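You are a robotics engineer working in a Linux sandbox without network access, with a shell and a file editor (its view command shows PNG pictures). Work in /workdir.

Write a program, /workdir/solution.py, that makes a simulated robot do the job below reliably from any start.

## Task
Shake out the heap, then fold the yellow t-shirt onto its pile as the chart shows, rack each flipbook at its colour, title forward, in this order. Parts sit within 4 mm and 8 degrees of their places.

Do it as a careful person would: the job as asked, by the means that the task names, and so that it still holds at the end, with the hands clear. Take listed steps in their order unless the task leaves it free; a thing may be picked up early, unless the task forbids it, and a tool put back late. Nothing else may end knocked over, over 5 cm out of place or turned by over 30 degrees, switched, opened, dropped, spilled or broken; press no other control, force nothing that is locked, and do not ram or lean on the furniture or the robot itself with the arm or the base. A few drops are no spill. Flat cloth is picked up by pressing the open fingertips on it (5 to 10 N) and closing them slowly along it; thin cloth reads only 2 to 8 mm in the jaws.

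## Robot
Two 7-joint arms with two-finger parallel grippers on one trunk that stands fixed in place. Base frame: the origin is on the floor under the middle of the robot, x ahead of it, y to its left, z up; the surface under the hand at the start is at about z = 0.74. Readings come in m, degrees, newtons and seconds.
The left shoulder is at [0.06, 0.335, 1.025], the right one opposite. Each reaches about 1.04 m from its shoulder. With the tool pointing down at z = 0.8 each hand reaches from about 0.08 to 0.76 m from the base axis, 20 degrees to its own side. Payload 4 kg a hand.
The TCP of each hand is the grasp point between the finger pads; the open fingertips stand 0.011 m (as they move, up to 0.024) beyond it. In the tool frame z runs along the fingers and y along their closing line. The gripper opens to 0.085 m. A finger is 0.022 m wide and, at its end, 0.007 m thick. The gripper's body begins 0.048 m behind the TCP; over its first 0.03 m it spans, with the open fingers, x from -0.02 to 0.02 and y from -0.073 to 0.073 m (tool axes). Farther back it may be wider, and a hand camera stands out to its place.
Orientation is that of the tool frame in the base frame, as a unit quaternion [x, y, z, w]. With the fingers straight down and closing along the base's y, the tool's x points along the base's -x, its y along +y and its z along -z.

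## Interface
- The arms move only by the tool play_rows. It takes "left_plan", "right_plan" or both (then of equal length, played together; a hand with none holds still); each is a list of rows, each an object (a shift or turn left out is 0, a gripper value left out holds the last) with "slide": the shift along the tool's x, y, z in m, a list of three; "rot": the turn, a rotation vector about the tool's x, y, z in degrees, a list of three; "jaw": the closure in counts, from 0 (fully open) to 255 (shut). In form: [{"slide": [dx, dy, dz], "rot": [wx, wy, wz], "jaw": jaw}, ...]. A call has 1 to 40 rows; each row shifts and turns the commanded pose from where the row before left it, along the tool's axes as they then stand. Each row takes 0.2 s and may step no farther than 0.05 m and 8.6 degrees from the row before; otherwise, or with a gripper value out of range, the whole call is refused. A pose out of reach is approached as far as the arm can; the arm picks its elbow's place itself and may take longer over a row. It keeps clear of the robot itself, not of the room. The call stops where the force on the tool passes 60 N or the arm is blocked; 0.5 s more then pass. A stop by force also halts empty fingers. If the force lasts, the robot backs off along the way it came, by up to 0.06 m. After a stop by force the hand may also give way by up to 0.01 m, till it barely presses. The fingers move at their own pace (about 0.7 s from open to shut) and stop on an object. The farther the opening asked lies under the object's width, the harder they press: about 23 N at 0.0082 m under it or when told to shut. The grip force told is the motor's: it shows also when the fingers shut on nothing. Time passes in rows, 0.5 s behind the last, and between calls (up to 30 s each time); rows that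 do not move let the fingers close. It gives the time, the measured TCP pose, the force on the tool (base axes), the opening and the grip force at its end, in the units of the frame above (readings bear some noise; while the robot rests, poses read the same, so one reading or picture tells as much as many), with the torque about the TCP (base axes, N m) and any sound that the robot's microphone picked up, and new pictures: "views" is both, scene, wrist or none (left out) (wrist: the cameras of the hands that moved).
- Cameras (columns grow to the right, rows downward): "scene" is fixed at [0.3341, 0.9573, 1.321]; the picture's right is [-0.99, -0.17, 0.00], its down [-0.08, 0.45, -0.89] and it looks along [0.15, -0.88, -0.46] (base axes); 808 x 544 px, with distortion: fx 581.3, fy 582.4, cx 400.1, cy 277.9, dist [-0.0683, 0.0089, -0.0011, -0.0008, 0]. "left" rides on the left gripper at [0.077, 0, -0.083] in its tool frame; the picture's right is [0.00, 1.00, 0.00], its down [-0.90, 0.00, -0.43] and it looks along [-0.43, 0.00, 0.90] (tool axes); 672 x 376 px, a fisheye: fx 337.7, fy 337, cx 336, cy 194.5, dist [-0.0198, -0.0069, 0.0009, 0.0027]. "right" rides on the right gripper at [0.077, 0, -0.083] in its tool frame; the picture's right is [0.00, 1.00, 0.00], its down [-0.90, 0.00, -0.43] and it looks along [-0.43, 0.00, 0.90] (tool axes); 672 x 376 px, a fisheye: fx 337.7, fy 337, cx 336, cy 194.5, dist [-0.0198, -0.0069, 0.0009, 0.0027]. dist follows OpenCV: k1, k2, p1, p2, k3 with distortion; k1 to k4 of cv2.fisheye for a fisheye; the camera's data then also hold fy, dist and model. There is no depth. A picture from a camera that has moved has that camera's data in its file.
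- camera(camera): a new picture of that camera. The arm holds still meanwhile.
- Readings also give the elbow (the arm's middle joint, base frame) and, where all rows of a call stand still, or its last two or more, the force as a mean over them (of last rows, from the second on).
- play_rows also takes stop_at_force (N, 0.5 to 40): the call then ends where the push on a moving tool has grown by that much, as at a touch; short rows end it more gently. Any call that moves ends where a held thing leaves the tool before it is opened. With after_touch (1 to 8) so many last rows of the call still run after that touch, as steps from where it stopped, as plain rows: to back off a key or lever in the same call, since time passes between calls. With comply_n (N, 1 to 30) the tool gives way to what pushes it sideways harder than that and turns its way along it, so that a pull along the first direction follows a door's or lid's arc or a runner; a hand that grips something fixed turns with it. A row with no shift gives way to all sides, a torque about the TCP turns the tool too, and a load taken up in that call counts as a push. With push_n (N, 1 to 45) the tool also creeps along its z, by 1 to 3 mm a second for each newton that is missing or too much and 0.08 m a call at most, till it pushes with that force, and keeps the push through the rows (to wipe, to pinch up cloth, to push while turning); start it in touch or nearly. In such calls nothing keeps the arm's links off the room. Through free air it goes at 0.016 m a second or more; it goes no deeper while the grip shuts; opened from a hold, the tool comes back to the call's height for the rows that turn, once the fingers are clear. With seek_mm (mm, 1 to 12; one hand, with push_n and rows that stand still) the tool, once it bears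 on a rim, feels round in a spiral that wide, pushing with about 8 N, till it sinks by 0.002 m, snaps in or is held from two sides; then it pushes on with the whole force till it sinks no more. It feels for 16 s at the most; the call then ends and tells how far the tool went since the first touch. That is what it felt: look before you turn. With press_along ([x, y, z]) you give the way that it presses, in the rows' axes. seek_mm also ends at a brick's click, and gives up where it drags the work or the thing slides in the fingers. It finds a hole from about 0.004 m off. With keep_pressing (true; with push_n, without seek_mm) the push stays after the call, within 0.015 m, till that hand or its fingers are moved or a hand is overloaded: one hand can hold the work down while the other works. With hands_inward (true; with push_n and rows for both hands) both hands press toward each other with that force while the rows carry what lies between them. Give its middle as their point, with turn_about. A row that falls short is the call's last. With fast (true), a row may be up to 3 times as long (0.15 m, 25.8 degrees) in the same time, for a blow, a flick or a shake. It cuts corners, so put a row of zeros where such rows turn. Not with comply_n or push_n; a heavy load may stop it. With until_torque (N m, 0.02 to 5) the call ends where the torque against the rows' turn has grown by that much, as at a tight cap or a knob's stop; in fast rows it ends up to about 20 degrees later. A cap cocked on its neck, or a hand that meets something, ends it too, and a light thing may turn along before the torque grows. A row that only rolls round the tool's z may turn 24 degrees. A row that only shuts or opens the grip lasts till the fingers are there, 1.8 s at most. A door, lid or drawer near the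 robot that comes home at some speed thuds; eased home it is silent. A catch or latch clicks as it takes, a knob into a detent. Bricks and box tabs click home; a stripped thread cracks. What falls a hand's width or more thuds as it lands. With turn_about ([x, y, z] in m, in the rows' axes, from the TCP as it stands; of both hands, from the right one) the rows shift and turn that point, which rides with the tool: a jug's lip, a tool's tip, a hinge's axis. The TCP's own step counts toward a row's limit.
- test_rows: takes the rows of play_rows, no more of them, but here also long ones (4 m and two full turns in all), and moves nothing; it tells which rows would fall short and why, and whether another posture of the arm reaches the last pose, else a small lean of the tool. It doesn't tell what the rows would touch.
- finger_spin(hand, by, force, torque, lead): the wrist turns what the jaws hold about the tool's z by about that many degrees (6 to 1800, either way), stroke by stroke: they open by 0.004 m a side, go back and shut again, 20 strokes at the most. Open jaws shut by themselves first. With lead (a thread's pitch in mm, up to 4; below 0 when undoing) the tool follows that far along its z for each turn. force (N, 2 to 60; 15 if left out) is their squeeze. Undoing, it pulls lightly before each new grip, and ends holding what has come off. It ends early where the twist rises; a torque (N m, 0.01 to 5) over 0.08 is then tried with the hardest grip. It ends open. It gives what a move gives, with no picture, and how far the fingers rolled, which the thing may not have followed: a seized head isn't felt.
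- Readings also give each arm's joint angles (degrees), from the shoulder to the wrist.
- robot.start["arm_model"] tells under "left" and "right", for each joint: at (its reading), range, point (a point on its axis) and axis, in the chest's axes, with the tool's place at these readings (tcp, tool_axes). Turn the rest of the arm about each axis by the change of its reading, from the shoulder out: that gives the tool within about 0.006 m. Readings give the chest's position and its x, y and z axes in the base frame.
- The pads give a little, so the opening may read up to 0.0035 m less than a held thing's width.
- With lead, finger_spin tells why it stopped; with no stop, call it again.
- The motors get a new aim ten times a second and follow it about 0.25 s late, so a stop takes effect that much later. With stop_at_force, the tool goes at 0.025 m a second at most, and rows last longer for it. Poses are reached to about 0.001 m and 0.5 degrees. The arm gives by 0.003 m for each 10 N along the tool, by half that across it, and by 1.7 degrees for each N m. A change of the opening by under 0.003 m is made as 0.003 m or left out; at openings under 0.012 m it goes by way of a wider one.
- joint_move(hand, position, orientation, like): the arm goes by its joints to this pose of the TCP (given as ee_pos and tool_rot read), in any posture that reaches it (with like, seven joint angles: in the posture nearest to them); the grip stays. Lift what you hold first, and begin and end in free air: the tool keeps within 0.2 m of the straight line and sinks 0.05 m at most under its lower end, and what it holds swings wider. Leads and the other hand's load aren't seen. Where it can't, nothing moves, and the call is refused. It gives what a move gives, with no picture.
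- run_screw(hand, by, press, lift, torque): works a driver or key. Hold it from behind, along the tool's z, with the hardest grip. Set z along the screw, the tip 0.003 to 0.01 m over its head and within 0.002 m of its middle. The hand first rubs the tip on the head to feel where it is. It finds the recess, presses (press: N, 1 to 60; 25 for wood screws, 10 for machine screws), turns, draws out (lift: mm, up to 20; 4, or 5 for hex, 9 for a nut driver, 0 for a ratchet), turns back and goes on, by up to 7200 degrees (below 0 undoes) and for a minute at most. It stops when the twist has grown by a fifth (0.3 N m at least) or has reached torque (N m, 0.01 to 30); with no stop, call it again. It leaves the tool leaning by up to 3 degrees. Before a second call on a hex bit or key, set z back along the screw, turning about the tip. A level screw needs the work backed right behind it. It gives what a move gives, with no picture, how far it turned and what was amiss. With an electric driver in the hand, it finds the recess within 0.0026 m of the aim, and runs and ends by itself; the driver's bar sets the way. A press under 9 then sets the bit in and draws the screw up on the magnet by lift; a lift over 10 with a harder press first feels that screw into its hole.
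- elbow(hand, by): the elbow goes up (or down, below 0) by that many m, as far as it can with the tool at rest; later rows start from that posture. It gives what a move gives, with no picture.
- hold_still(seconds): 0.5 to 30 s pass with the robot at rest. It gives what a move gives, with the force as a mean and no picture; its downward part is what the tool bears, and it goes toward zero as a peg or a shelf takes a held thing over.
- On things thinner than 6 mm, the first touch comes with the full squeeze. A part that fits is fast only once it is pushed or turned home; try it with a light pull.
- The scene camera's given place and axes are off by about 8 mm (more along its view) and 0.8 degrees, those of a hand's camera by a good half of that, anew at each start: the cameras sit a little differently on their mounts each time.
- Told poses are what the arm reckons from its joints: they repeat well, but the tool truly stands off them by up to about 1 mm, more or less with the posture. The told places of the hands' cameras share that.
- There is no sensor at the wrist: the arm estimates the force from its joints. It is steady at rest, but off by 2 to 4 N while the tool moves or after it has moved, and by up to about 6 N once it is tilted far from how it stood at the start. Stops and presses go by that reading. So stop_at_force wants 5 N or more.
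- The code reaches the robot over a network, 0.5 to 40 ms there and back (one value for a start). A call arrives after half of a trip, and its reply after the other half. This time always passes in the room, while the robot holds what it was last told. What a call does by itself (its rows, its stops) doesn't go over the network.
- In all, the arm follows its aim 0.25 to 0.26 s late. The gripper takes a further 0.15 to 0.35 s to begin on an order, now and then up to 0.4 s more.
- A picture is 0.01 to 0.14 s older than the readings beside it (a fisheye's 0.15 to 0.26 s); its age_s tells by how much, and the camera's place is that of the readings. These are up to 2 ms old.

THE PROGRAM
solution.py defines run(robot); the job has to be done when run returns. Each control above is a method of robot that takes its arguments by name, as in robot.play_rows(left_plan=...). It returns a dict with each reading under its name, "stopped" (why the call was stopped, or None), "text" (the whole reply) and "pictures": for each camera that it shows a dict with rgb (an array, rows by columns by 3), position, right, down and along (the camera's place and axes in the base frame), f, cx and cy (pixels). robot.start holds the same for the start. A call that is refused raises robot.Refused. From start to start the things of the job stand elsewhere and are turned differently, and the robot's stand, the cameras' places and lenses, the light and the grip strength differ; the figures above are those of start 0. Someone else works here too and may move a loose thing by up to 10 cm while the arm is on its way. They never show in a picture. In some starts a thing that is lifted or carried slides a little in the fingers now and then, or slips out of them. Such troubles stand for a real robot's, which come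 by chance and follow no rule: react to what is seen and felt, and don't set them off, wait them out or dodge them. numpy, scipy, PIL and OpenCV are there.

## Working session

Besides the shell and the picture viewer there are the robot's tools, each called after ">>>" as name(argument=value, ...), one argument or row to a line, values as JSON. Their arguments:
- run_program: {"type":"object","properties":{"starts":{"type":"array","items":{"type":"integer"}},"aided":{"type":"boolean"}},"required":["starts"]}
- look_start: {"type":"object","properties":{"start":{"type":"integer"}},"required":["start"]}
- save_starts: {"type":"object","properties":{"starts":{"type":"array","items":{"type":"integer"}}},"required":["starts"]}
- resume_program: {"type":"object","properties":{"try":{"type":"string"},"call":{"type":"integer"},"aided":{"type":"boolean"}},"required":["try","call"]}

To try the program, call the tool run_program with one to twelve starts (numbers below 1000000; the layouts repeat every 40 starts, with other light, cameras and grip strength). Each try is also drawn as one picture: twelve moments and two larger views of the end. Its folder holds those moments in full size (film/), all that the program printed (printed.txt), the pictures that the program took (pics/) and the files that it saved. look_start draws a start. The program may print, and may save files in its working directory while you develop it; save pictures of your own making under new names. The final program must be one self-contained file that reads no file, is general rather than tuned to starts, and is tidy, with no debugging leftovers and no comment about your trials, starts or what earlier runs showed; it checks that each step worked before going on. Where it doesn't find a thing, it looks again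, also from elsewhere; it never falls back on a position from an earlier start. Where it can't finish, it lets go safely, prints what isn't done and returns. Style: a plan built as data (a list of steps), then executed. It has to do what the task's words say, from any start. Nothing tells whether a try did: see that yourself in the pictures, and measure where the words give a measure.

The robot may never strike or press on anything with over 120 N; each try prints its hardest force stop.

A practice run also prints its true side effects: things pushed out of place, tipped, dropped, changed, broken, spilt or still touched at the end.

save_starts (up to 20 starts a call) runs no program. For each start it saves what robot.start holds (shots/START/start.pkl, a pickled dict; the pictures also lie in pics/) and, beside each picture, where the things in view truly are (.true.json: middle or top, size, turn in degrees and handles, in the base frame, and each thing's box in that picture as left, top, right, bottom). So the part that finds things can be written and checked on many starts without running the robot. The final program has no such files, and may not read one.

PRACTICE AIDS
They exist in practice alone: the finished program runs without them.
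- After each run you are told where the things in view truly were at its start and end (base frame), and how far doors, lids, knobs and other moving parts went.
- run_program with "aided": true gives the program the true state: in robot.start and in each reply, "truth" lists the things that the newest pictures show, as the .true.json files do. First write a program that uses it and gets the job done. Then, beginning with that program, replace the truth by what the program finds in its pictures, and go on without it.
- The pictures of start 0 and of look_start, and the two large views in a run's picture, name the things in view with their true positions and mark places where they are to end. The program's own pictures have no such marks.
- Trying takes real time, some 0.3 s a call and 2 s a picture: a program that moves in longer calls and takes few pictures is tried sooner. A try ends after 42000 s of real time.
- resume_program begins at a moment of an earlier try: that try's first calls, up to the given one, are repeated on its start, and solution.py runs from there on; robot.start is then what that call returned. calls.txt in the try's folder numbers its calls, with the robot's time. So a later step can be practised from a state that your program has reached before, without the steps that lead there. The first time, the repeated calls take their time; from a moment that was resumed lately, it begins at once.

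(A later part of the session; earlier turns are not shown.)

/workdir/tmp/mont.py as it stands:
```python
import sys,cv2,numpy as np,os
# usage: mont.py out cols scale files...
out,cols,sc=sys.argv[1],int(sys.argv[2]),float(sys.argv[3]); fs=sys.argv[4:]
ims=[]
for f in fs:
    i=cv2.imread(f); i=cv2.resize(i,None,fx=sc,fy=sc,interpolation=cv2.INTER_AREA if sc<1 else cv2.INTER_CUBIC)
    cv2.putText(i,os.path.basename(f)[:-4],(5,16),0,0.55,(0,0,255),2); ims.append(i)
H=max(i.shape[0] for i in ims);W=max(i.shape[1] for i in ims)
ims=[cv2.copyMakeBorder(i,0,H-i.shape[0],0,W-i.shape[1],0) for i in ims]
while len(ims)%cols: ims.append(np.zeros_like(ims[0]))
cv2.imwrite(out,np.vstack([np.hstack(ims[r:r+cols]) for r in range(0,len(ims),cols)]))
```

```bash
cd /workdir; for s in 61 107 109 110; do echo "=== $s"; grep -E "DROP|FIT|Trouble|Not done|All steps|direct|stand " runs/031_start$s/log.txt | cut -c1-200 | head -60; done
```

```text
=== 61
DROP 1 0.2743742828776412
Trouble at 'rack the book of pocket 2': stopped in row 7 (left hand): the held thing left the tool; the commanded pose is now the measured one
FIT 1 err [-2.1  1.7 -3.1] tilt 40 39 yaw -89 -88.0
FIT 1 err [-0.8  2.5 -1.4] tilt 39 39 yaw -88 -88.0
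stand Grip(place=array([0.3147, 0.24  , 0.8307]), axes=array([[-0.9942, -0.0312,  0.1032],
DROP 4 0.6719356181922665
Trouble at 'rack the book of pocket 5': dropped
FIT 4 err [-2.3  2.4  0.2] tilt 89 90 yaw -58 -58.0
FIT 4 err [-1.6  2.1  0.2] tilt 89 90 yaw -58 -58.0
stand Grip(place=array([0.5781, 0.3011, 0.7727]), axes=array([[-0.8163, -0.5091, -0.273 ],
Trouble at 'rack the book of pocket 6': the book is not in the fingers
FIT 5 err [-5.6  1.7  0.7] tilt 78 81 yaw -95 -95.0
FIT 5 err [-5.6  2.6 -0.3] tilt 79 81 yaw -95 -95.0
stand Grip(place=array([0.3554, 0.2285, 0.7843]), axes=array([[ 0.9966, -0.0811,  0.0159],
Trouble at 'rack the book of pocket 6': the fingers met something beside the book
FIT 5 err [-5.6  1.7  0.2] tilt 78 81 yaw -95 -95.0
FIT 5 err [-5.4  2.7 -0.2] tilt 79 81 yaw -95 -95.0
stand Grip(place=array([0.3558, 0.2286, 0.7783]), axes=array([[-0.9968,  0.0793,  0.0122],
Trouble at 'rack the book of pocket 6': the fingers met something beside the book
FIT 5 err [-5.8  1.6  0.4] tilt 78 81 yaw -95 -95.0
FIT 5 err [-6.   2.4 -0.2] tilt 80 81 yaw -95 -95.0
stand Grip(place=array([0.3552, 0.2285, 0.784 ]), axes=array([[ 0.9968, -0.08  ,  0.006 ],
Trouble at 'rack the book of pocket 6': the fingers met something beside the book
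FIT 5 err [-5.7  1.6  0.8] tilt 79 81 yaw -95 -95.0
FIT 5 err [-5.4  2.6 -1.1] tilt 80 81 yaw -94 -95.0
stand Grip(place=array([0.3559, 0.2287, 0.7772]), axes=array([[-0.9972,  0.0743,  0.0086],
Trouble at 'rack the book of pocket 6': the fingers met something beside the book
Trouble at 'check the rack': 6 of the pockets lack their books
FIT 0 err [-16.7   0.2   0.6] tilt 17 0 yaw -90 -88.0
FIT 0 err [-4.8 -1.5  4.2] tilt 5 0 yaw -86 -88.0
direct Grip(place=array([0.3802, 0.2519, 0.853 ]), axes=array([[ 0.9952,  0.072 ,  0.0657],
Trouble at 'rack the book of pocket 1': stopped in row 7 (left hand): the force on the tool passed its limit at 62 N (the readings are from after the stop); the commanded pose is now the measured one
FIT 0 err [-5.2  1.5 -2.9] tilt 76 81 yaw -84 -86.0
FIT 0 err [-3.   2.  -3.1] tilt 76 81 yaw -85 -86.0
stand Grip(place=array([0.3969, 0.2554, 0.8082]), axes=array([[ 0.8737,  0.0842, -0.4792],
Trouble at 'rack the book of pocket 1': stopped in row 4 (left hand): the force on the tool passed its limit at 90 N (the readings are from after the stop); the commanded pose is now the measured one
FIT 0 err [-5.1  1.6 -3. ] tilt 76 81 yaw -84 -86.0
FIT 0 err [-3.   1.8 -4.3] tilt 77 81 yaw -84 -86.0
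stand Grip(place=array([0.3971, 0.2566, 0.8063]), axes=array([[ 0.8662,  0.0997, -0.4897],
Trouble at 'rack the book of pocket 1': the fingers met something beside the book
FIT 0 err [-5.1  2.4 -4.1] tilt 77 81 yaw -85 -86.0
FIT 0 err [-2.6  2.8 -3.8] tilt 77 81 yaw -84 -86.0
stand Grip(place=array([0.3954, 0.2556, 0.8117]), axes=array([[ 0.8682,  0.0972, -0.4866],
Trouble at 'rack the book of pocket 1': the fingers met something beside the book
FIT 0 err [-5.6  2.2 -3.7] tilt 76 81 yaw -85 -86.0
FIT 0 err [-3.3  2.6 -4. ] tilt 77 81 yaw -84 -86.0
stand Grip(place=array([0.3969, 0.256 , 0.8067]), axes=array([[ 0.866 ,  0.0977, -0.4904],
Trouble at 'rack the book of pocket 1': the fingers met something beside the book
FIT 1 err [-26.8   9.5   6. ] tilt 33 0 yaw -92 -88.0
FIT 1 err [-20.1   6.9   2.9] tilt 24 0 yaw -91 -88.0
direct Grip(place=array([0.3819, 0.1777, 0.8483]), axes=array([[ 0.9638, -0.0124, -0.2662],
Trouble at 'rack the book of pocket 2': the left hand fell short of its place
FIT 1 err [-2.   1.4 -0.6] tilt 79 81 yaw -91 -93.0
FIT 1 err [-1.8  2.3 -1.1] tilt 79 81 yaw -92 -93.0
stand Grip(place=array([0.3603, 0.1738, 0.7837]), axes=array([[-0.8686,  0.0348, -0.4943],
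Trouble at 'rack the book of pocket 2': the fingers met something beside the book
FIT 1 err [-2.4  1.7 -1.2] tilt 79 81 yaw -92 -93.0
FIT 1 err [-1.8  2.4 -1. ] tilt 78 81 yaw -92 -93.0
stand Grip(place=array([0.3602, 0.1742, 0.784 ]), axes=array([[-0.8685,  0.0274, -0.495 ],
Trouble at 'rack the book of pocket 2': the fingers met something beside the book
=== 107
DROP 2 0.5485359194002578
Trouble at 'rack the book of pocket 3': dropped
FIT 2 err [ 0.1 -0.9 -1.1] tilt 71 74 yaw -89 -90.0
FIT 2 err [-0.3 -0.6 -1.6] tilt 72 74 yaw -90 -90.0
stand Grip(place=array([0.4293, 0.3196, 0.7849]), axes=array([[ 0.9908,  0.0086,  0.1352],
DROP 5 0.3776885693218641
Trouble at 'rack the book of pocket 6': dropped
FIT 5 err [-2.2 -1.8 -0. ] tilt 94 90 yaw -87 -88.0
FIT 5 err [  0.5   5.5 -16.8] tilt 88 90 yaw -87 -88.0
stand Grip(place=array([0.4206, 0.3153, 0.7661]), axes=array([[ 0.9614,  0.0555,  0.2695],
Trouble at 'rack the book of pocket 6': the fingers met something beside the book
FIT 5 err [-2.6 -1.9  0.9] tilt 95 90 yaw -89 -88.0
FIT 5 err [  1.2   5.  -16.1] tilt 88 90 yaw -88 -88.0
stand Grip(place=array([0.4218, 0.316 , 0.7635]), axes=array([[ 0.9584,  0.0401,  0.2827],
Trouble at 'rack the book of pocket 6': the fingers met something beside the book
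FIT 5 err [-2.6 -1.8  0.6] tilt 95 90 yaw -89 -88.0
FIT 5 err [  1.2   5.4 -16.5] tilt 89 90 yaw -87 -88.0
stand Grip(place=array([0.4228, 0.316 , 0.7659]), axes=array([[ 0.9865,  0.0449,  0.1576],
Trouble at 'rack the book of pocket 6': the fingers met something beside the book
FIT 5 err [-2.4 -1.1  0.6] tilt 95 90 yaw -89 -88.0
FIT 5 err [  0.8   5.8 -17. ] tilt 87 90 yaw -87 -88.0
stand Grip(place=array([0.421 , 0.3159, 0.7665]), axes=array([[ 0.9651,  0.0459,  0.258 ],
Trouble at 'rack the book of pocket 6': the fingers met something beside the book
Trouble at 'check the rack': 1 of the pockets lack their books
Trouble at 'check the rack': 1 of the pockets lack their books
=== 109
DROP 1 0.44374224891777925
Trouble at 'rack the book of pocket 2': dropped
FIT 1 err [ 0.1 -0.4  3.3] tilt 107 107 yaw 82 90.0
FIT 1 err [-0.2 -0.6  2.8] tilt 108 107 yaw 85 90.0
stand Grip(place=array([0.5244, 0.3313, 0.7727]), axes=array([[-0.0609, -0.9957, -0.0704],
DROP 4 0.741408845579748
Trouble at 'rack the book of pocket 5': dropped
FIT 4 err [-3.   0.9  0.8] tilt 85 90 yaw -89 -87.0
FIT 4 err [-2.5  0.8 -0. ] tilt 88 90 yaw -88 -87.0
Trouble at 'rack the book of pocket 5': the fingers cannot get at the book where it lies
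FIT 4 err [-2.6  1.   0.1] tilt 86 90 yaw -89 -87.0
FIT 4 err [-2.4  1.  -0.1] tilt 87 90 yaw -88 -87.0
Trouble at 'rack the book of pocket 5': the fingers cannot get at the book where it lies
FIT 4 err [-2.9  0.8  0.6] tilt 85 90 yaw -89 -87.0
FIT 4 err [-2.5  0.9 -0.6] tilt 87 90 yaw -88 -87.0
Trouble at 'rack the book of pocket 5': the fingers cannot get at the book where it lies
FIT 4 err [-2.9  1.   0.4] tilt 86 90 yaw -89 -87.0
FIT 4 err [-2.2  1.6 -0.7] tilt 88 90 yaw -87 -87.0
Trouble at 'rack the book of pocket 5': the fingers cannot get at the book where it lies
Trouble at 'check the rack': 1 of the pockets lack their books
Trouble at 'check the rack': 1 of the pockets lack their books
=== 110
DROP 2 0.8304928115103001
Trouble at 'rack the book of pocket 3': dropped
FIT 2 err [ 0.3  0.7 -0.1] tilt 124 124 yaw -89 -89.0
FIT 2 err [ 0.4  0.8 -0.4] tilt 123 124 yaw -89 -89.0
Trouble at 'rack the book of pocket 3': the fingers cannot get at the book where it lies
FIT 2 err [3.8 3.1 8.1] tilt 54 124 yaw -78 -89.0
FIT 2 err [ 0.3  0.9 -0.7] tilt 123 124 yaw -89 -89.0
Trouble at 'rack the book of pocket 3': the fingers cannot get at the book where it lies
FIT 2 err [ 0.6  0.6 -0.6] tilt 123 124 yaw -89 -89.0
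FIT 2 err [ 0.3  0.9 -0.8] tilt 123 124 yaw -89 -89.0
Trouble at 'rack the book of pocket 3': the fingers cannot get at the book where it lies
FIT 2 err [ 0.7  0.4 -0.6] tilt 124 124 yaw -89 -89.0
FIT 2 err [ 0.3  0.8 -0.6] tilt 123 124 yaw -90 -89.0
Trouble at 'rack the book of pocket 3': the fingers cannot get at the book where it lies
DROP 5 0.4124377812340627
Trouble at 'rack the book of pocket 6': dropped
FIT 5 err [ 0.6  1.2 -0.7] tilt 89 90 yaw -91 -90.0
FIT 5 err [ 0.2  1.2 -1.2] tilt 90 90 yaw -90 -90.0
stand Grip(place=array([0.3802, 0.2586, 0.766 ]), axes=array([[-0.9855,  0.0085,  0.1694],
Trouble at 'rack the book of pocket 6': the fingers met something beside the book
FIT 5 err [ 0.2  1.3 -1.7] tilt 90 90 yaw -91 -90.0
FIT 5 err [ 0.1  1.3 -1.5] tilt 90 90 yaw -90 -90.0
stand Grip(place=array([0.3801, 0.2586, 0.7653]), axes=array([[-0.9837,  0.0065,  0.1798],
Trouble at 'rack the book of pocket 6': the fingers met something beside the book
FIT 5 err [ 0.3  1.4 -0.9] tilt 90 90 yaw -91 -90.0
FIT 5 err [ 0.1  1.2 -1.4] tilt 90 90 yaw -90 -90.0
stand Grip(place=array([0.3801, 0.2585, 0.7658]), axes=array([[-0.9854,  0.0084,  0.1698],
Trouble at 'rack the book of pocket 6': the fingers met something beside the book
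FIT 5 err [ 0.4  1.4 -1.6] tilt 89 90 yaw -90 -90.0
FIT 5 err [ 0.5  1.2 -1.7] tilt 90 90 yaw -91 -90.0
stand Grip(place=array([0.3805, 0.2585, 0.7654]), axes=array([[-0.9856,  0.0088,  0.169 ],
Trouble at 'rack the book of pocket 6': the fingers met something beside the book
Trouble at 'check the rack': 2 of the pockets lack their books
Trouble at 'check the rack': 2 of the pockets lack their books
```

```bash
cd /workdir; for s in 116 161 163 164 166 167 105 168; do echo "=== $s"; grep -E "DROP|FIT|Trouble|Not done|All steps|direct|stand " runs/031_start$s/log.txt | cut -c1-130 | grep -v "^FIT" | awk '{k=$0} k!=p{print} {p=k}' | cut -c1-120 | head -30; done
```

```text
=== 116
DROP 2 0.07236976587136032
Trouble at 'rack the book of pocket 3': dropped
Trouble at 'rack the book of pocket 3': the book is not to be seen
DROP 5 0.776922114636651
Trouble at 'rack the book of pocket 6': dropped
direct Grip(place=array([0.5899, 0.2737, 0.8921]), axes=array([[ 0.9002, -0.0066,  0.4354],
Trouble at 'rack the book of pocket 6': the book would not go into its pocket
direct Grip(place=array([0.5621, 0.2736, 0.8721]), axes=array([[ 0.7315, -0.0011,  0.6819],
Trouble at 'check the rack': 2 of the pockets lack their books
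direct Grip(place=array([0.6282, 0.269 , 0.8822]), axes=array([[ 0.9939,  0.0184, -0.1089],
Trouble at 'rack the book of pocket 4': the fingers met something beside the book
direct Grip(place=array([0.6282, 0.2688, 0.8819]), axes=array([[ 0.994 ,  0.0228, -0.107 ],
Trouble at 'rack the book of pocket 4': the fingers met something beside the book
direct Grip(place=array([0.6283, 0.2684, 0.8817]), axes=array([[ 0.9939,  0.0083, -0.1101],
Trouble at 'rack the book of pocket 6': the book is not in its holder
direct Grip(place=array([0.5406, 0.2684, 0.8566]), axes=array([[ 0.9904, -0.0081,  0.1378],
Trouble at 'check the rack': 3 of the pockets lack their books
=== 161
DROP 2 0.36860960614619276
Trouble at 'rack the book of pocket 3': dropped
Trouble at 'rack the book of pocket 3': the fingers cannot get at the book where it lies
DROP 5 0.6232745230668509
Trouble at 'rack the book of pocket 6': dropped
Trouble at 'rack the book of pocket 6': the fingers cannot get at the book where it lies
Trouble at 'check the rack': 2 of the pockets lack their books
=== 163
DROP 1 0.7066411131171573
Trouble at 'rack the book of pocket 2': dropped
Trouble at 'rack the book of pocket 2': the fingers cannot get at the book where it lies
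DROP 4 -0.07271064272072972
Trouble at 'rack the book of pocket 5': dropped
Trouble at 'rack the book of pocket 5': the fingers cannot get at the book where it lies
Trouble at 'check the rack': 2 of the pockets lack their books
=== 164
DROP 2 -0.026959720542689275
Trouble at 'rack the book of pocket 3': dropped
Trouble at 'rack the book of pocket 3': the left hand did not get to its place
DROP 5 0.25551090401544096
Trouble at 'rack the book of pocket 6': dropped
stand Grip(place=array([0.3773, 0.2115, 0.771 ]), axes=array([[ 0.9848,  0.0085,  0.1735],
Trouble at 'rack the book of pocket 6': the fingers met something beside the book
stand Grip(place=array([0.377 , 0.2113, 0.7712]), axes=array([[ 0.9859,  0.011 ,  0.1667],
Trouble at 'rack the book of pocket 6': the fingers met something beside the book
stand Grip(place=array([0.3771, 0.2115, 0.7713]), axes=array([[ 0.9872,  0.0074,  0.1595],
Trouble at 'rack the book of pocket 6': the fingers met something beside the book
stand Grip(place=array([0.3769, 0.2113, 0.7713]), axes=array([[ 0.987 ,  0.0075,  0.1605],
Trouble at 'rack the book of pocket 6': the fingers met something beside the book
Trouble at 'check the rack': 2 of the pockets lack their books
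=== 166
DROP 1 0.6162412684239651
Trouble at 'rack the book of pocket 2': dropped
direct Grip(place=array([0.4883, 0.3238, 0.8807]), axes=array([[ 0.9871, -0.0836,  0.1363],
DROP 4 0.06939894460449567
Trouble at 'rack the book of pocket 5': dropped
Trouble at 'rack the book of pocket 5': the fingers cannot get at the book where it lies
Trouble at 'check the rack': 1 of the pockets lack their books
=== 167
DROP 2 0.015654321566001522
Trouble at 'rack the book of pocket 3': dropped
Trouble at 'rack the book of pocket 3': the book is not to be seen
Trouble at 'rack the book of pocket 3': the left hand fell short of its place
Trouble at 'rack the book of pocket 3': the book is not to be seen
DROP 5 0.5495017518738244
Trouble at 'rack the book of pocket 6': dropped
direct Grip(place=array([0.4882, 0.2339, 0.8796]), axes=array([[ 0.8761,  0.0919,  0.4733],
Trouble at 'rack the book of pocket 6': the book would not go into its pocket
direct Grip(place=array([0.4945, 0.2353, 0.8777]), axes=array([[ 0.9708,  0.0426,  0.2362],
Trouble at 'check the rack': 1 of the pockets lack their books
=== 105
DROP 0 0.5381953336015446
Trouble at 'rack the book of pocket 1': dropped
stand Grip(place=array([0.4255, 0.1043, 0.7873]), axes=array([[-0.0516,  0.998 , -0.0354],
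DROP 3 0.8914597754812582
Trouble at 'rack the book of pocket 4': dropped
direct Grip(place=array([0.4367, 0.1757, 0.8844]), axes=array([[ 0.9058, -0.0489,  0.4209],
=== 168
DROP 0 0.17022457876882388
Trouble at 'rack the book of pocket 1': dropped
stand Grip(place=array([0.3236, 0.237 , 0.791 ]), axes=array([[-0.9994, -0.0038,  0.035 ],
DROP 3 -0.06117997492880692
Trouble at 'rack the book of pocket 4': dropped
stand Grip(place=array([0.4055, 0.2151, 0.7675]), axes=array([[-0.9847, -0.151 , -0.0873],
Trouble at 'rack the book of pocket 4': the fingers met something beside the book
Trouble at 'rack the book of pocket 4': the fingers cannot get at the book where it lies
stand Grip(place=array([0.3276, 0.2021, 0.7797]), axes=array([[-0.9796, -0.1459,  0.1382],
```

```bash
cd /workdir; ls runs/031_start61/s*.jpg | head -20; grep -n -E "STEP|DROP|Trouble" runs/031_start61/log.txt | head -24 | cut -c1-150; cat runs/031_start61/printed.txt | head -20
```

```text
runs/031_start61/s083_fit.jpg
runs/031_start61/s088_take_book.jpg
runs/031_start61/s095_let_book_go.jpg
runs/031_start61/s1026_fit.jpg
runs/031_start61/s103_take_book.jpg
runs/031_start61/s1059_fit.jpg
runs/031_start61/s1092_fit.jpg
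runs/031_start61/s111_let_book_go.jpg
runs/031_start61/s190_fit.jpg
runs/031_start61/s195_take_book.jpg
runs/031_start61/s202_let_book_go.jpg
runs/031_start61/s210_take_book.jpg
runs/031_start61/s218_let_book_go.jpg
runs/031_start61/s266_fit.jpg
runs/031_start61/s270_take_book.jpg
runs/031_start61/s305_fit.jpg
runs/031_start61/s309_take_book.jpg
runs/031_start61/s344_fit.jpg
runs/031_start61/s348_take_book.jpg
runs/031_start61/s383_fit.jpg
1:STEP find the rack 0
41:STEP rack the book of pocket 1 22
75:STEP rack the book of pocket 2 39
94:DROP 1 0.2743742828776412
97:Trouble at 'rack the book of pocket 2': stopped in row 7 (left hand): the held thing left the tool; the commanded pose is now the measured one
102:STEP rack the book of pocket 2 52
222:STEP rack the book of pocket 3 111
256:STEP rack the book of pocket 4 128
290:STEP rack the book of pocket 5 145
309:DROP 4 0.6719356181922665
314:Trouble at 'rack the book of pocket 5': dropped
319:STEP rack the book of pocket 5 159
439:STEP rack the book of pocket 6 218
463:Trouble at 'rack the book of pocket 6': the book is not in the fingers
472:STEP rack the book of pocket 6 235
544:Trouble at 'rack the book of pocket 6': the fingers met something beside the book
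553:STEP rack the book of pocket 6 274
625:Trouble at 'rack the book of pocket 6': the fingers met something beside the book
634:STEP rack the book of pocket 6 313
706:Trouble at 'rack the book of pocket 6': the fingers met something beside the book
715:STEP rack the book of pocket 6 352
787:Trouble at 'rack the book of pocket 6': the fingers met something beside the book
796:STEP check the rack 391
802:Trouble at 'check the rack': 6 of the pockets lack their books
```

```bash
cd /workdir; sed -n 385,470p runs/031_start61/log.txt | cut -c1-210; python3 tmp/mont.py tmp/m.png 3 0.75 runs/031_start61/s{190_fit,195_take_book,202_let_book_go,210_take_book,218_let_book_go,266_fit}.jpg
```

```text
192 play_rows  follow<follow2<take_book<g<stand_book t 408.4 real 1  
       l [0.5846 0.2924 0.8102] F [0.8, -1.8, -0.4] op 0.0692 0.2 q [8, 55, 0, 66, 7, 76, 136]
193 play_rows  follow<follow2<move<take_book<g t 410.5 real 1  
       l [0.5777 0.3011 0.7732] F [1.2, -2.3, -1.5] op 0.0692 0.0 q [7, 57, 0, 69, 7, 71, 136]
194 play_rows  jaws<take_book<g<stand_book<rack_fallen_book t 412.4 real 2  
       l [0.5777 0.3011 0.7732] F [1.3, -2.3, -1.5] op 0.0562 21.9 q [7, 57, 0, 69, 7, 71, 136]
195 camera scene scene<g<stand_book<rack_fallen_book<rack_book t 412.4 real 1  
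       TRUTH {'centre': [0.714, -0.437, 0.774], 'corners': [[0.609, -0.444, 0.742], [0.817, -0.513, 0.745], [0.822, -0.424, 0.753], [0.691, -0.33, 0.749]], 'top_z': 0.86, 'own_corners': [[0.78, -0.417, 0.742], 
196 play_rows  follow<follow2<stand_book<rack_fallen_book<rack_book t 414.8 real 3  
       l [0.5791 0.3008 1.0103] F [0.2, -1.9, -4.0] op 0.0559 21.3 q [7, 44, -1, 50, 8, 103, 140]
197 joint_move  travel<stand_book<rack_fallen_book<rack_book<execute t 421.6 real 8  
       l [ 0.3559 -0.0353  1.0094] F [-0.6, 5.5, -3.1] op 0.0559 22.2 q [90, 38, -1, 121, 84, 82, 21]
198 play_rows  follow<follow2<stand_book<rack_fallen_book<rack_book t 423.2 real 2  
       l [ 0.3558 -0.0346  0.846 ] F [0.2, 6.0, -1.3] op 0.0559 22.0 q [90, 63, -1, 118, 88, 81, -1]
199 play_rows  follow<follow2<move<stand_book<rack_fallen_book t 424.8 real 2 stopped in row 1 (left hand): the force on the tool changed by as much as was asked; the commanded pose now lies on the row's line, 
       l [ 0.3564 -0.0352  0.8309] F [0.6, 6.4, -1.2] op 0.0559 21.7 q [91, 66, 0, 116, 88, 80, -2]
200 play_rows  jaws<let_book_go<g<stand_book<rack_fallen_book t 426.0 real 1  
       l [ 0.3551 -0.0354  0.8309] F [0.6, 6.5, -0.5] op 0.0655 0.1 q [91, 66, 0, 116, 88, 80, -2]
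201 play_rows  follow<follow2<let_book_go<g<stand_book t 427.6 real 1  
       l [ 0.3553 -0.0352  0.9111] F [1.8, 4.0, -1.2] op 0.0851 0.1 q [91, 53, -1, 120, 87, 81, 6]
202 camera scene scene<g<stand_book<rack_fallen_book<rack_book t 427.6 real 1  
       TRUTH {'centre': [0.714, -0.437, 0.774], 'corners': [[0.609, -0.444, 0.742], [0.817, -0.513, 0.745], [0.822, -0.424, 0.753], [0.691, -0.33, 0.749]], 'top_z': 0.86, 'own_corners': [[0.78, -0.417, 0.742], 
203 joint_move  travel<look_down<stand_book<rack_fallen_book<rack_book t 432.9 real 3  
       l [ 0.3404 -0.0349  1.0022] F [1.1, 0.4, -1.9] op 0.0851 0.0 q [67, 16, 0, 102, 29, 56, -83]
204 hold_still  settle<look_down<stand_book<rack_fallen_book<rack_book t 433.9 real 1  
205 camera left look<look_down<stand_book<rack_fallen_book<rack_book t 433.9 real 1  
       TRUTH {'centre': [0.714, -0.437, 0.774], 'corners': [[0.609, -0.444, 0.742], [0.817, -0.513, 0.745], [0.822, -0.424, 0.753], [0.691, -0.33, 0.749]], 'top_z': 0.86, 'own_corners': [[0.78, -0.417, 0.742], 
206 joint_move  travel<take_book<g<carry_book<rack_fallen_book t 436.0 real 1  
       l [ 0.3756 -0.0307  0.9699] F [0.0, 0.3, -1.6] op 0.0851 0.1 q [52, 24, -1, 92, 8, 60, -59]
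207 play_rows  follow<follow2<take_book<g<carry_book t 437.3 real 1  
       l [ 0.3756 -0.031   0.8722] F [0.2, 1.3, -0.5] op 0.0692 0.0 q [53, 31, 0, 100, 9, 45, -60]
208 play_rows  follow<follow2<move<take_book<g t 439.5 real 1  
       l [ 0.3761 -0.0314  0.8321] F [-0.9, 0.5, -0.6] op 0.0692 0.0 q [54, 35, 1, 103, 10, 38, -62]
209 play_rows  jaws<take_book<g<carry_book<rack_fallen_book t 441.3 real 2  
       l [ 0.3761 -0.0313  0.8321] F [-0.9, 0.7, -0.6] op 0.0559 21.8 q [54, 35, 1, 102, 10, 38, -62]
210 camera scene scene<g<carry_book<rack_fallen_book<rack_book t 441.3 real 1  
       TRUTH {'centre': [0.714, -0.437, 0.774], 'corners': [[0.609, -0.444, 0.742], [0.817, -0.513, 0.745], [0.822, -0.424, 0.753], [0.691, -0.33, 0.749]], 'top_z': 0.86, 'own_corners': [[0.78, -0.417, 0.742], 
211 play_rows  follow<follow2<carry_book<rack_fallen_book<rack_book t 445.1 real 4  
       l [0.5336 0.2458 0.9641] F [0.9, 0.6, -1.7] op 0.0559 22.3 q [14, 22, 4, 95, 0, 56, -12]
212 hold_still  settle<seat_book<carry_book<rack_fallen_book<rack_book t 446.1 real 1  
213 camera left look<seat_book<carry_book<rack_fallen_book<rack_book t 446.1 real 1  
       TRUTH {'centre': [0.714, -0.437, 0.774], 'corners': [[0.609, -0.444, 0.742], [0.817, -0.513, 0.745], [0.822, -0.424, 0.753], [0.691, -0.33, 0.749]], 'top_z': 0.86, 'own_corners': [[0.78, -0.417, 0.742], 
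held [-9.      0.0915 -0.0024] -0.7834140218138694
214 play_rows  follow<follow2<seat_book<carry_book<rack_fallen_book t 447.7 real 1  
       l [0.5335 0.2448 0.9117] F [-0.2, -0.8, -3.8] op 0.0559 21.6 q [14, 25, 4, 101, 1, 44, -12]
215 play_rows  follow<follow2<move<seat_book<carry_book t 449.3 real 2  
       l [0.5336 0.2448 0.8856] F [-0.1, 0.7, -1.7] op 0.0559 21.5 q [14, 28, 4, 104, 1, 40, -12]
short 0 0 -0.0028999999999999027
216 play_rows  jaws<let_book_go<g<carry_book<rack_fallen_book t 450.4 real 1  
       l [0.5336 0.2448 0.8857] F [-0.1, 0.8, -1.0] op 0.0651 0.0 q [14, 28, 4, 104, 1, 40, -12]
217 play_rows  follow<follow2<let_book_go<g<carry_book t 452.1 real 1  
       l [0.5334 0.2446 0.9659] F [-0.7, -1.1, -2.2] op 0.0851 0.1 q [14, 22, 4, 96, 1, 54, -12]
218 camera scene scene<g<carry_book<rack_fallen_book<rack_book t 452.1 real 1  
       TRUTH {'centre': [0.714, -0.437, 0.774], 'corners': [[0.609, -0.444, 0.742], [0.817, -0.513, 0.745], [0.822, -0.424, 0.753], [0.691, -0.33, 0.749]], 'top_z': 0.86, 'own_corners': [[0.78, -0.417, 0.742], 
STEP rack the book of pocket 6 218
219 joint_move  travel<look_down<look_at_rack<rack_book<execute t 454.3 real 2  
       l [0.4549 0.2073 1.0022] F [0.7, 0.5, -0.7] op 0.0851 0.1 q [29, 3, 4, 118, 18, 37, -38]
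220 hold_still  settle<look_down<look_at_rack<rack_book<execute t 455.3 real 1  
221 camera left look<look_down<look_at_rack<rack_book<execute t 455.3 real 1  
       TRUTH {'centre': [0.714, -0.437, 0.774], 'corners': [[0.609, -0.444, 0.742], [0.817, -0.513, 0.745], [0.822, -0.424, 0.753], [0.691, -0.33, 0.749]], 'top_z': 0.86, 'own_corners': [[0.78, -0.417, 0.742], 
222 joint_move  travel<look_down<find_standing_book<rack_book<execute t 459.3 real 2  
       l [0.2856 0.2037 1.0018] F [0.1, 0.8, -1.8] op 0.0851 0.0 q [53, -17, 0, 134, 27, 50, -70]
223 hold_still  settle<look_down<find_standing_book<rack_book<execute t 460.3 real 1  
224 camera left look<look_down<find_standing_book<rack_book<execute t 460.3 real 1  
       TRUTH {'centre': [0.714, -0.437, 0.774], 'corners': [[0.609, -0.444, 0.742], [0.817, -0.513, 0.745], [0.822, -0.424, 0.753], [0.691, -0.33, 0.749]], 'top_z': 0.86, 'own_corners': [[0.78, -0.417, 0.742], 
225 joint_move  travel<look_down<find_standing_book<rack_book<execute t 461.8 real 1  
       l [0.3356 0.2051 1.0021] F [1.6, 0.8, -1.7] op 0.0851 0.0 q [40, -11, -1, 131, 24, 44, -58]
226 hold_still  settle<look_down<find_standing_book<rack_book<execute t 462.8 real 1  
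227 camera left look<look_down<find_standing_book<rack_book<execute t 462.8 real 1  
       TRUTH {'centre': [0.714, -0.437, 0.774], 'corners': [[0.609, -0.444, 0.742], [0.817, -0.513, 0.745], [0.822, -0.424, 0.753], [0.691, -0.33, 0.749]], 'top_z': 0.86, 'own_corners': [[0.78, -0.417, 0.742], 
228 joint_move  travel<take_book<g<carry_book<rack_book t 465.2 real 2  
       l [0.2181 0.2137 0.97  ] F [-0.6, -1.4, -1.4] op 0.0851 0.0 q [32, -4, 4, 126, -5, 66, -28]
229 play_rows  follow<follow2<take_book<g<carry_book t 466.4 real 1  
       l [0.2179 0.2143 0.8806] F [0.1, -1.5, -1.0] op 0.0692 0.1 q [31, 8, 4, 137, -8, 45, -24]
230 play_rows  follow<follow2<move<take_book<g t 468.5 real 1  
       l [0.2191 0.2138 0.8417] F [0.2, -1.0, -1.4] op 0.0692 0.1 q [28, 15, 0, 140, -9, 34, -23]
231 play_rows  jaws<take_book<g<carry_book<rack_book t 470.2 real 1  
       l [0.2189 0.2139 0.8416] F [0.3, -1.0, -1.5] op 0.0 17.0 q [28, 15, 0, 140, -9, 34, -23]
Trouble at 'rack the book of pocket 6': the book is not in the fingers
232 play_rows  jaws<let_go<execute<run t 471.4 real 1  
       l [0.2189 0.2139 0.8416] F [0.2, -1.0, -1.3] op 0.0189 0.1 q [28, 15, 0, 140, -9, 34, -23]
233 play_rows  follow<follow2<move<let_go<execute t 472.5 real 1  
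       l [0.219  0.214  0.9634] F [-0.8, -0.7, -1.6] op 0.0189 0.1 q [28, -3, 0, 127, -6, 64, -28]
234 play_rows  jaws<let_go<execute<run t 474.2 real 1  
       l [0.2189 0.2138 0.9633] F [-0.7, -0.6, -1.6] op 0.0851 0.0 q [28, -3, 0, 127, -6, 64, -28]
235 play_rows  jaws<let_go<execute<run t 475.0 real 1  
```

View /workdir/tmp/m.png

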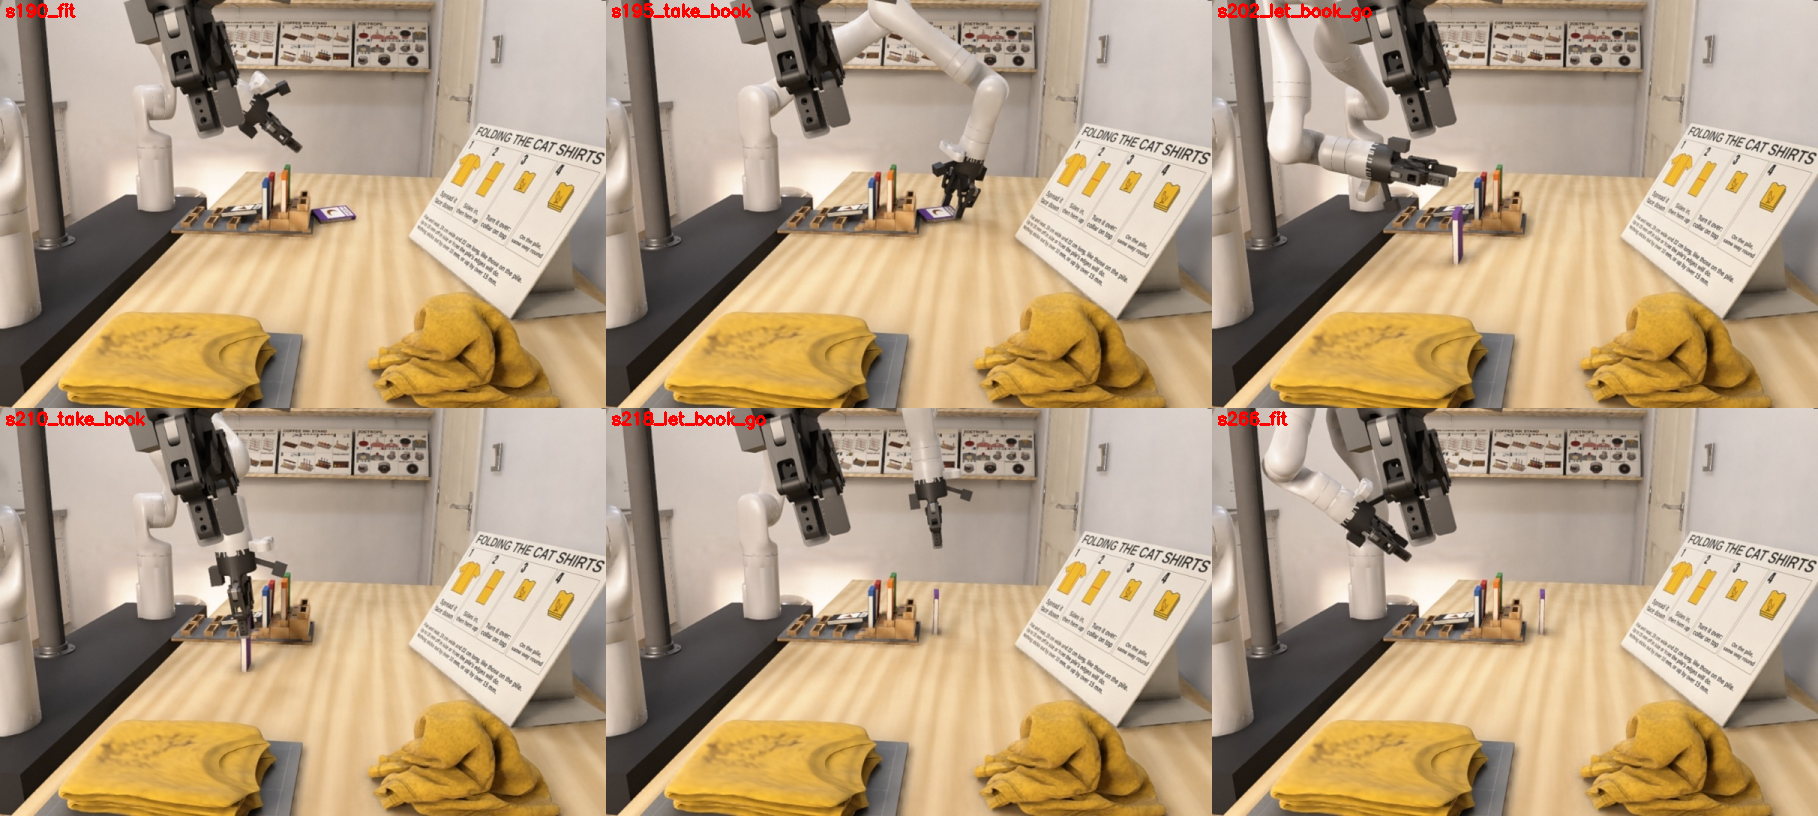

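```bash
cd /workdir; ls runs/031_start61/film | head; python3 tmp/mont.py tmp/m.png 3 0.75 runs/031_start61/s{083_fit,088_take_book,095_let_book_go,103_take_book,111_let_book_go,190_fit}.jpg; grep -v TRUTH runs/031_start61/log.txt | sed -n 75,260p | cut -c1-170 | grep -A1 -E "play_rows|Trouble|DROP" | grep -v "^--" | head -150
```

```text
00_0s.png
01_128s.png
02_340s.png
03_746s.png
04_984s.png
05_1242s.png
06_1425s.png
07_1547s.png
08_1751s.png
09_2004s.png
47 play_rows  follow<follow2<take_book<g<carry_book t 93.6 real 1  
       l [0.3693 0.25   0.8811] F [-0.3, 0.8, -1.2] op 0.0692 0.0 q [22, 12, 7, 131, 1, 30, -17]
48 play_rows  follow<follow2<move<take_book<g t 95.8 real 2  
       l [0.3697 0.2495 0.8404] F [-1.4, 0.2, -1.9] op 0.0692 0.1 q [21, 18, 6, 134, 0, 21, -16]
49 play_rows  jaws<take_book<g<carry_book<rack_book t 97.4 real 2  
       l [0.3696 0.249  0.8408] F [-1.2, -2.3, -1.9] op 0.0559 21.5 q [21, 18, 6, 134, 0, 20, -16]
DROP 1 0.2743742828776412
50 play_rows  follow<follow2<carry_book<rack_book<execute t 99.4 real 2 stopped in row 7 (left hand): the held thing left the tool; the commanded pose is now the measured
       l [0.3804 0.2386 0.9683] F [0.0, -0.9, -0.1] op 0.0 15.5 q [25, 4, 6, 119, 3, 50, -20]
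Trouble at 'rack the book of pocket 2': stopped in row 7 (left hand): the held thing left the tool; the commanded pose is now the measured one
51 play_rows  jaws<let_go<execute<run t 101.1 real 1  
       l [0.3805 0.2388 0.9682] F [1.0, -0.8, -0.5] op 0.0851 0.0 q [24, 4, 6, 119, 3, 50, -20]
52 play_rows  jaws<let_go<execute<run t 101.8 real 0  
       r [ 0.4488 -0.5216  1.0643] F [0.7, 0.4, -0.2] op 0.0851 0.1 q [-35, 8, -3, 96, -8, 63, 34]
85 play_rows  follow<follow2<take_book<g<stand_book t 193.5 real 1  
       l [0.3152 0.2342 0.8703] F [0.5, -1.4, -1.7] op 0.0692 0.1 q [33, 12, 1, 134, 18, 35, 131]
86 play_rows  follow<follow2<move<take_book<g t 195.6 real 2  
       l [0.3146 0.2404 0.8314] F [2.4, 1.8, 1.6] op 0.0696 0.5 q [34, 18, 3, 138, 24, 25, 126]
87 play_rows  jaws<take_book<g<stand_book<rack_fallen_book t 197.4 real 3  
       l [0.3148 0.2423 0.8322] F [2.5, 6.4, 4.9] op 0.057 21.1 q [34, 18, 3, 138, 24, 25, 127]
89 play_rows  follow<follow2<stand_book<rack_fallen_book<rack_book t 199.6 real 3  {'heard': 'thud'}
       l [0.3067 0.2386 1.0108] F [1.4, -0.9, -1.3] op 0.0559 19.8 q [30, -4, -2, 118, 11, 66, 142]
91 play_rows  follow<follow2<stand_book<rack_fallen_book<rack_book t 204.6 real 2  
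       l [ 0.3716 -0.0339  0.8469] F [-1.1, -2.6, -1.3] op 0.0559 19.7 q [36, 53, -3, 70, -17, 83, 148]
92 play_rows  follow<follow2<move<stand_book<rack_fallen_book t 206.0 real 2 stopped in row 1 (left hand): the force on the tool changed by as much as was asked; the comm
       l [ 0.3717 -0.0332  0.8376] F [0.0, -2.8, -0.7] op 0.0559 19.5 q [36, 54, -3, 71, -17, 82, 148]
93 play_rows  jaws<let_book_go<g<stand_book<rack_fallen_book t 207.2 real 1  
       l [ 0.3718 -0.0332  0.8376] F [0.1, -2.9, -0.1] op 0.0655 0.1 q [36, 54, -3, 71, -17, 82, 148]
94 play_rows  follow<follow2<let_book_go<g<stand_book t 208.8 real 2  
       l [ 0.3712 -0.0336  0.9183] F [0.2, -2.1, -0.8] op 0.0851 0.1 q [35, 48, -5, 66, -16, 91, 144]
100 play_rows  follow<follow2<take_book<g<carry_book t 225.4 real 1  
       l [ 0.3704 -0.0311  0.8721] F [0.0, -1.0, -1.1] op 0.0692 0.0 q [53, 31, 0, 101, 10, 44, -62]
101 play_rows  follow<follow2<move<take_book<g t 227.6 real 1  
       l [ 0.3704 -0.0311  0.8321] F [-0.3, 0.1, -1.9] op 0.0692 0.0 q [53, 35, 0, 103, 10, 38, -63]
102 play_rows  jaws<take_book<g<carry_book<rack_fallen_book t 229.4 real 2  
       l [ 0.3699 -0.0312  0.8323] F [-0.4, 0.1, -2.0] op 0.0559 21.5 q [53, 35, 0, 103, 10, 38, -63]
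104 play_rows  follow<follow2<carry_book<rack_fallen_book<rack_book t 232.6 real 3  
       l [0.4474 0.1689 0.9684] F [1.4, -0.8, -2.4] op 0.0559 21.3 q [27, 15, 3, 105, 4, 53, -27]
107 play_rows  follow<follow2<seat_book<carry_book<rack_fallen_book t 235.7 real 2  
       l [0.4474 0.1669 0.8726] F [-0.7, 0.4, -1.2] op 0.0559 21.9 q [27, 23, 3, 114, 4, 35, -28]
108 play_rows  follow<follow2<move<seat_book<carry_book t 237.2 real 2  
       l [0.4483 0.1668 0.8517] F [-1.9, 1.5, 7.3] op 0.0559 22.7 q [28, 26, 3, 116, 5, 31, -29]
109 play_rows  jaws<let_book_go<g<carry_book<rack_fallen_book t 238.8 real 2  
       l [0.4483 0.167  0.8517] F [0.4, 0.7, -1.0] op 0.0651 0.1 q [28, 26, 3, 116, 5, 31, -29]
110 play_rows  follow<follow2<let_book_go<g<carry_book t 240.4 real 2  
       l [0.4473 0.1667 0.9276] F [1.0, 0.9, -2.5] op 0.0851 0.0 q [27, 18, 3, 110, 4, 44, -28]
119 play_rows  follow<follow2<take_book<g<carry_book t 249.9 real 1  
       l [0.2597 0.1644 0.8818] F [0.2, -1.4, -0.8] op 0.0692 0.0 q [44, 8, 2, 136, 4, 34, -47]
120 play_rows  follow<follow2<move<take_book<g t 252.0 real 2  
       l [0.2607 0.1646 0.8404] F [1.6, -0.8, -2.0] op 0.0692 0.0 q [44, 15, 2, 140, 6, 23, -48]
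121 play_rows  jaws<take_book<g<carry_book<rack_book t 253.7 real 2  
       l [0.2608 0.1643 0.8407] F [1.3, -0.9, -2.4] op 0.0562 21.7 q [45, 15, 2, 139, 6, 23, -48]
122 play_rows  follow<follow2<carry_book<rack_book<execute t 257.0 real 4  
       l [0.4919 0.2459 0.9659] F [1.8, -0.6, -2.0] op 0.0562 21.8 q [21, 20, 13, 98, -4, 59, -8]
125 play_rows  follow<follow2<seat_book<carry_book<rack_book t 259.9 real 2  
       l [0.4909 0.2454 0.886 ] F [-0.6, -0.4, -2.7] op 0.0562 22.0 q [20, 26, 11, 106, -6, 45, -6]
126 play_rows  follow<follow2<move<seat_book<carry_book t 261.6 real 2 stopped in row 1 (left hand): the force on the tool changed by as much as was asked; the commanded 
       l [0.4911 0.2442 0.8679] F [0.1, -1.3, -1.8] op 0.0559 21.5 q [19, 28, 11, 108, -7, 42, -6]
127 play_rows  jaws<let_book_go<g<carry_book<rack_book t 262.8 real 1  
       l [0.49   0.2452 0.8679] F [-0.6, 0.2, -2.2] op 0.0651 0.1 q [19, 27, 11, 108, -7, 41, -6]
128 play_rows  follow<follow2<let_book_go<g<carry_book t 264.4 real 2  
       l [0.4905 0.2449 0.9486] F [0.8, 0.7, -2.6] op 0.0851 0.1 q [20, 20, 12, 101, -4, 55, -8]
136 play_rows  follow<follow2<take_book<g<carry_book t 275.1 real 1  
       l [0.3694 0.1659 0.8816] F [1.7, 0.4, -1.3] op 0.0692 0.2 q [32, 16, 1, 125, 7, 33, -39]
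137 play_rows  follow<follow2<move<take_book<g t 277.2 real 1  
       l [0.3706 0.1661 0.8405] F [0.3, 1.6, -0.8] op 0.0692 0.0 q [33, 21, 2, 128, 9, 24, -40]
138 play_rows  jaws<take_book<g<carry_book<rack_book t 278.9 real 2  
       l [0.3709 0.1655 0.8411] F [1.0, -0.9, -0.2] op 0.0562 21.8 q [32, 21, 2, 128, 8, 24, -39]
139 play_rows  follow<follow2<carry_book<rack_book<execute t 281.8 real 3  
       l [0.4916 0.169  0.9868] F [-0.7, 0.2, -1.5] op 0.0562 21.7 q [25, 19, 3, 95, 3, 59, -24]
142 play_rows  follow<follow2<seat_book<carry_book<rack_book t 284.9 real 2  
       l [0.491  0.1692 0.8916] F [0.3, 1.3, -2.4] op 0.0562 21.6 q [25, 25, 3, 106, 4, 40, -26]
143 play_rows  follow<follow2<move<seat_book<carry_book t 286.4 real 2  
       l [0.4919 0.1672 0.8685] F [-3.2, 0.1, 3.9] op 0.0559 22.1 q [26, 28, 3, 108, 4, 37, -27]
144 play_rows  jaws<let_book_go<g<carry_book<rack_book t 288.0 real 2  
       l [0.4917 0.1671 0.8684] F [-2.2, -0.3, -2.3] op 0.0651 0.1 q [26, 28, 3, 108, 4, 37, -27]
145 play_rows  follow<follow2<let_book_go<g<carry_book t 289.6 real 1  
       l [0.4914 0.1676 0.9458] F [-0.1, -1.0, -2.1] op 0.0851 0.0 q [25, 20, 3, 102, 3, 49, -26]
```

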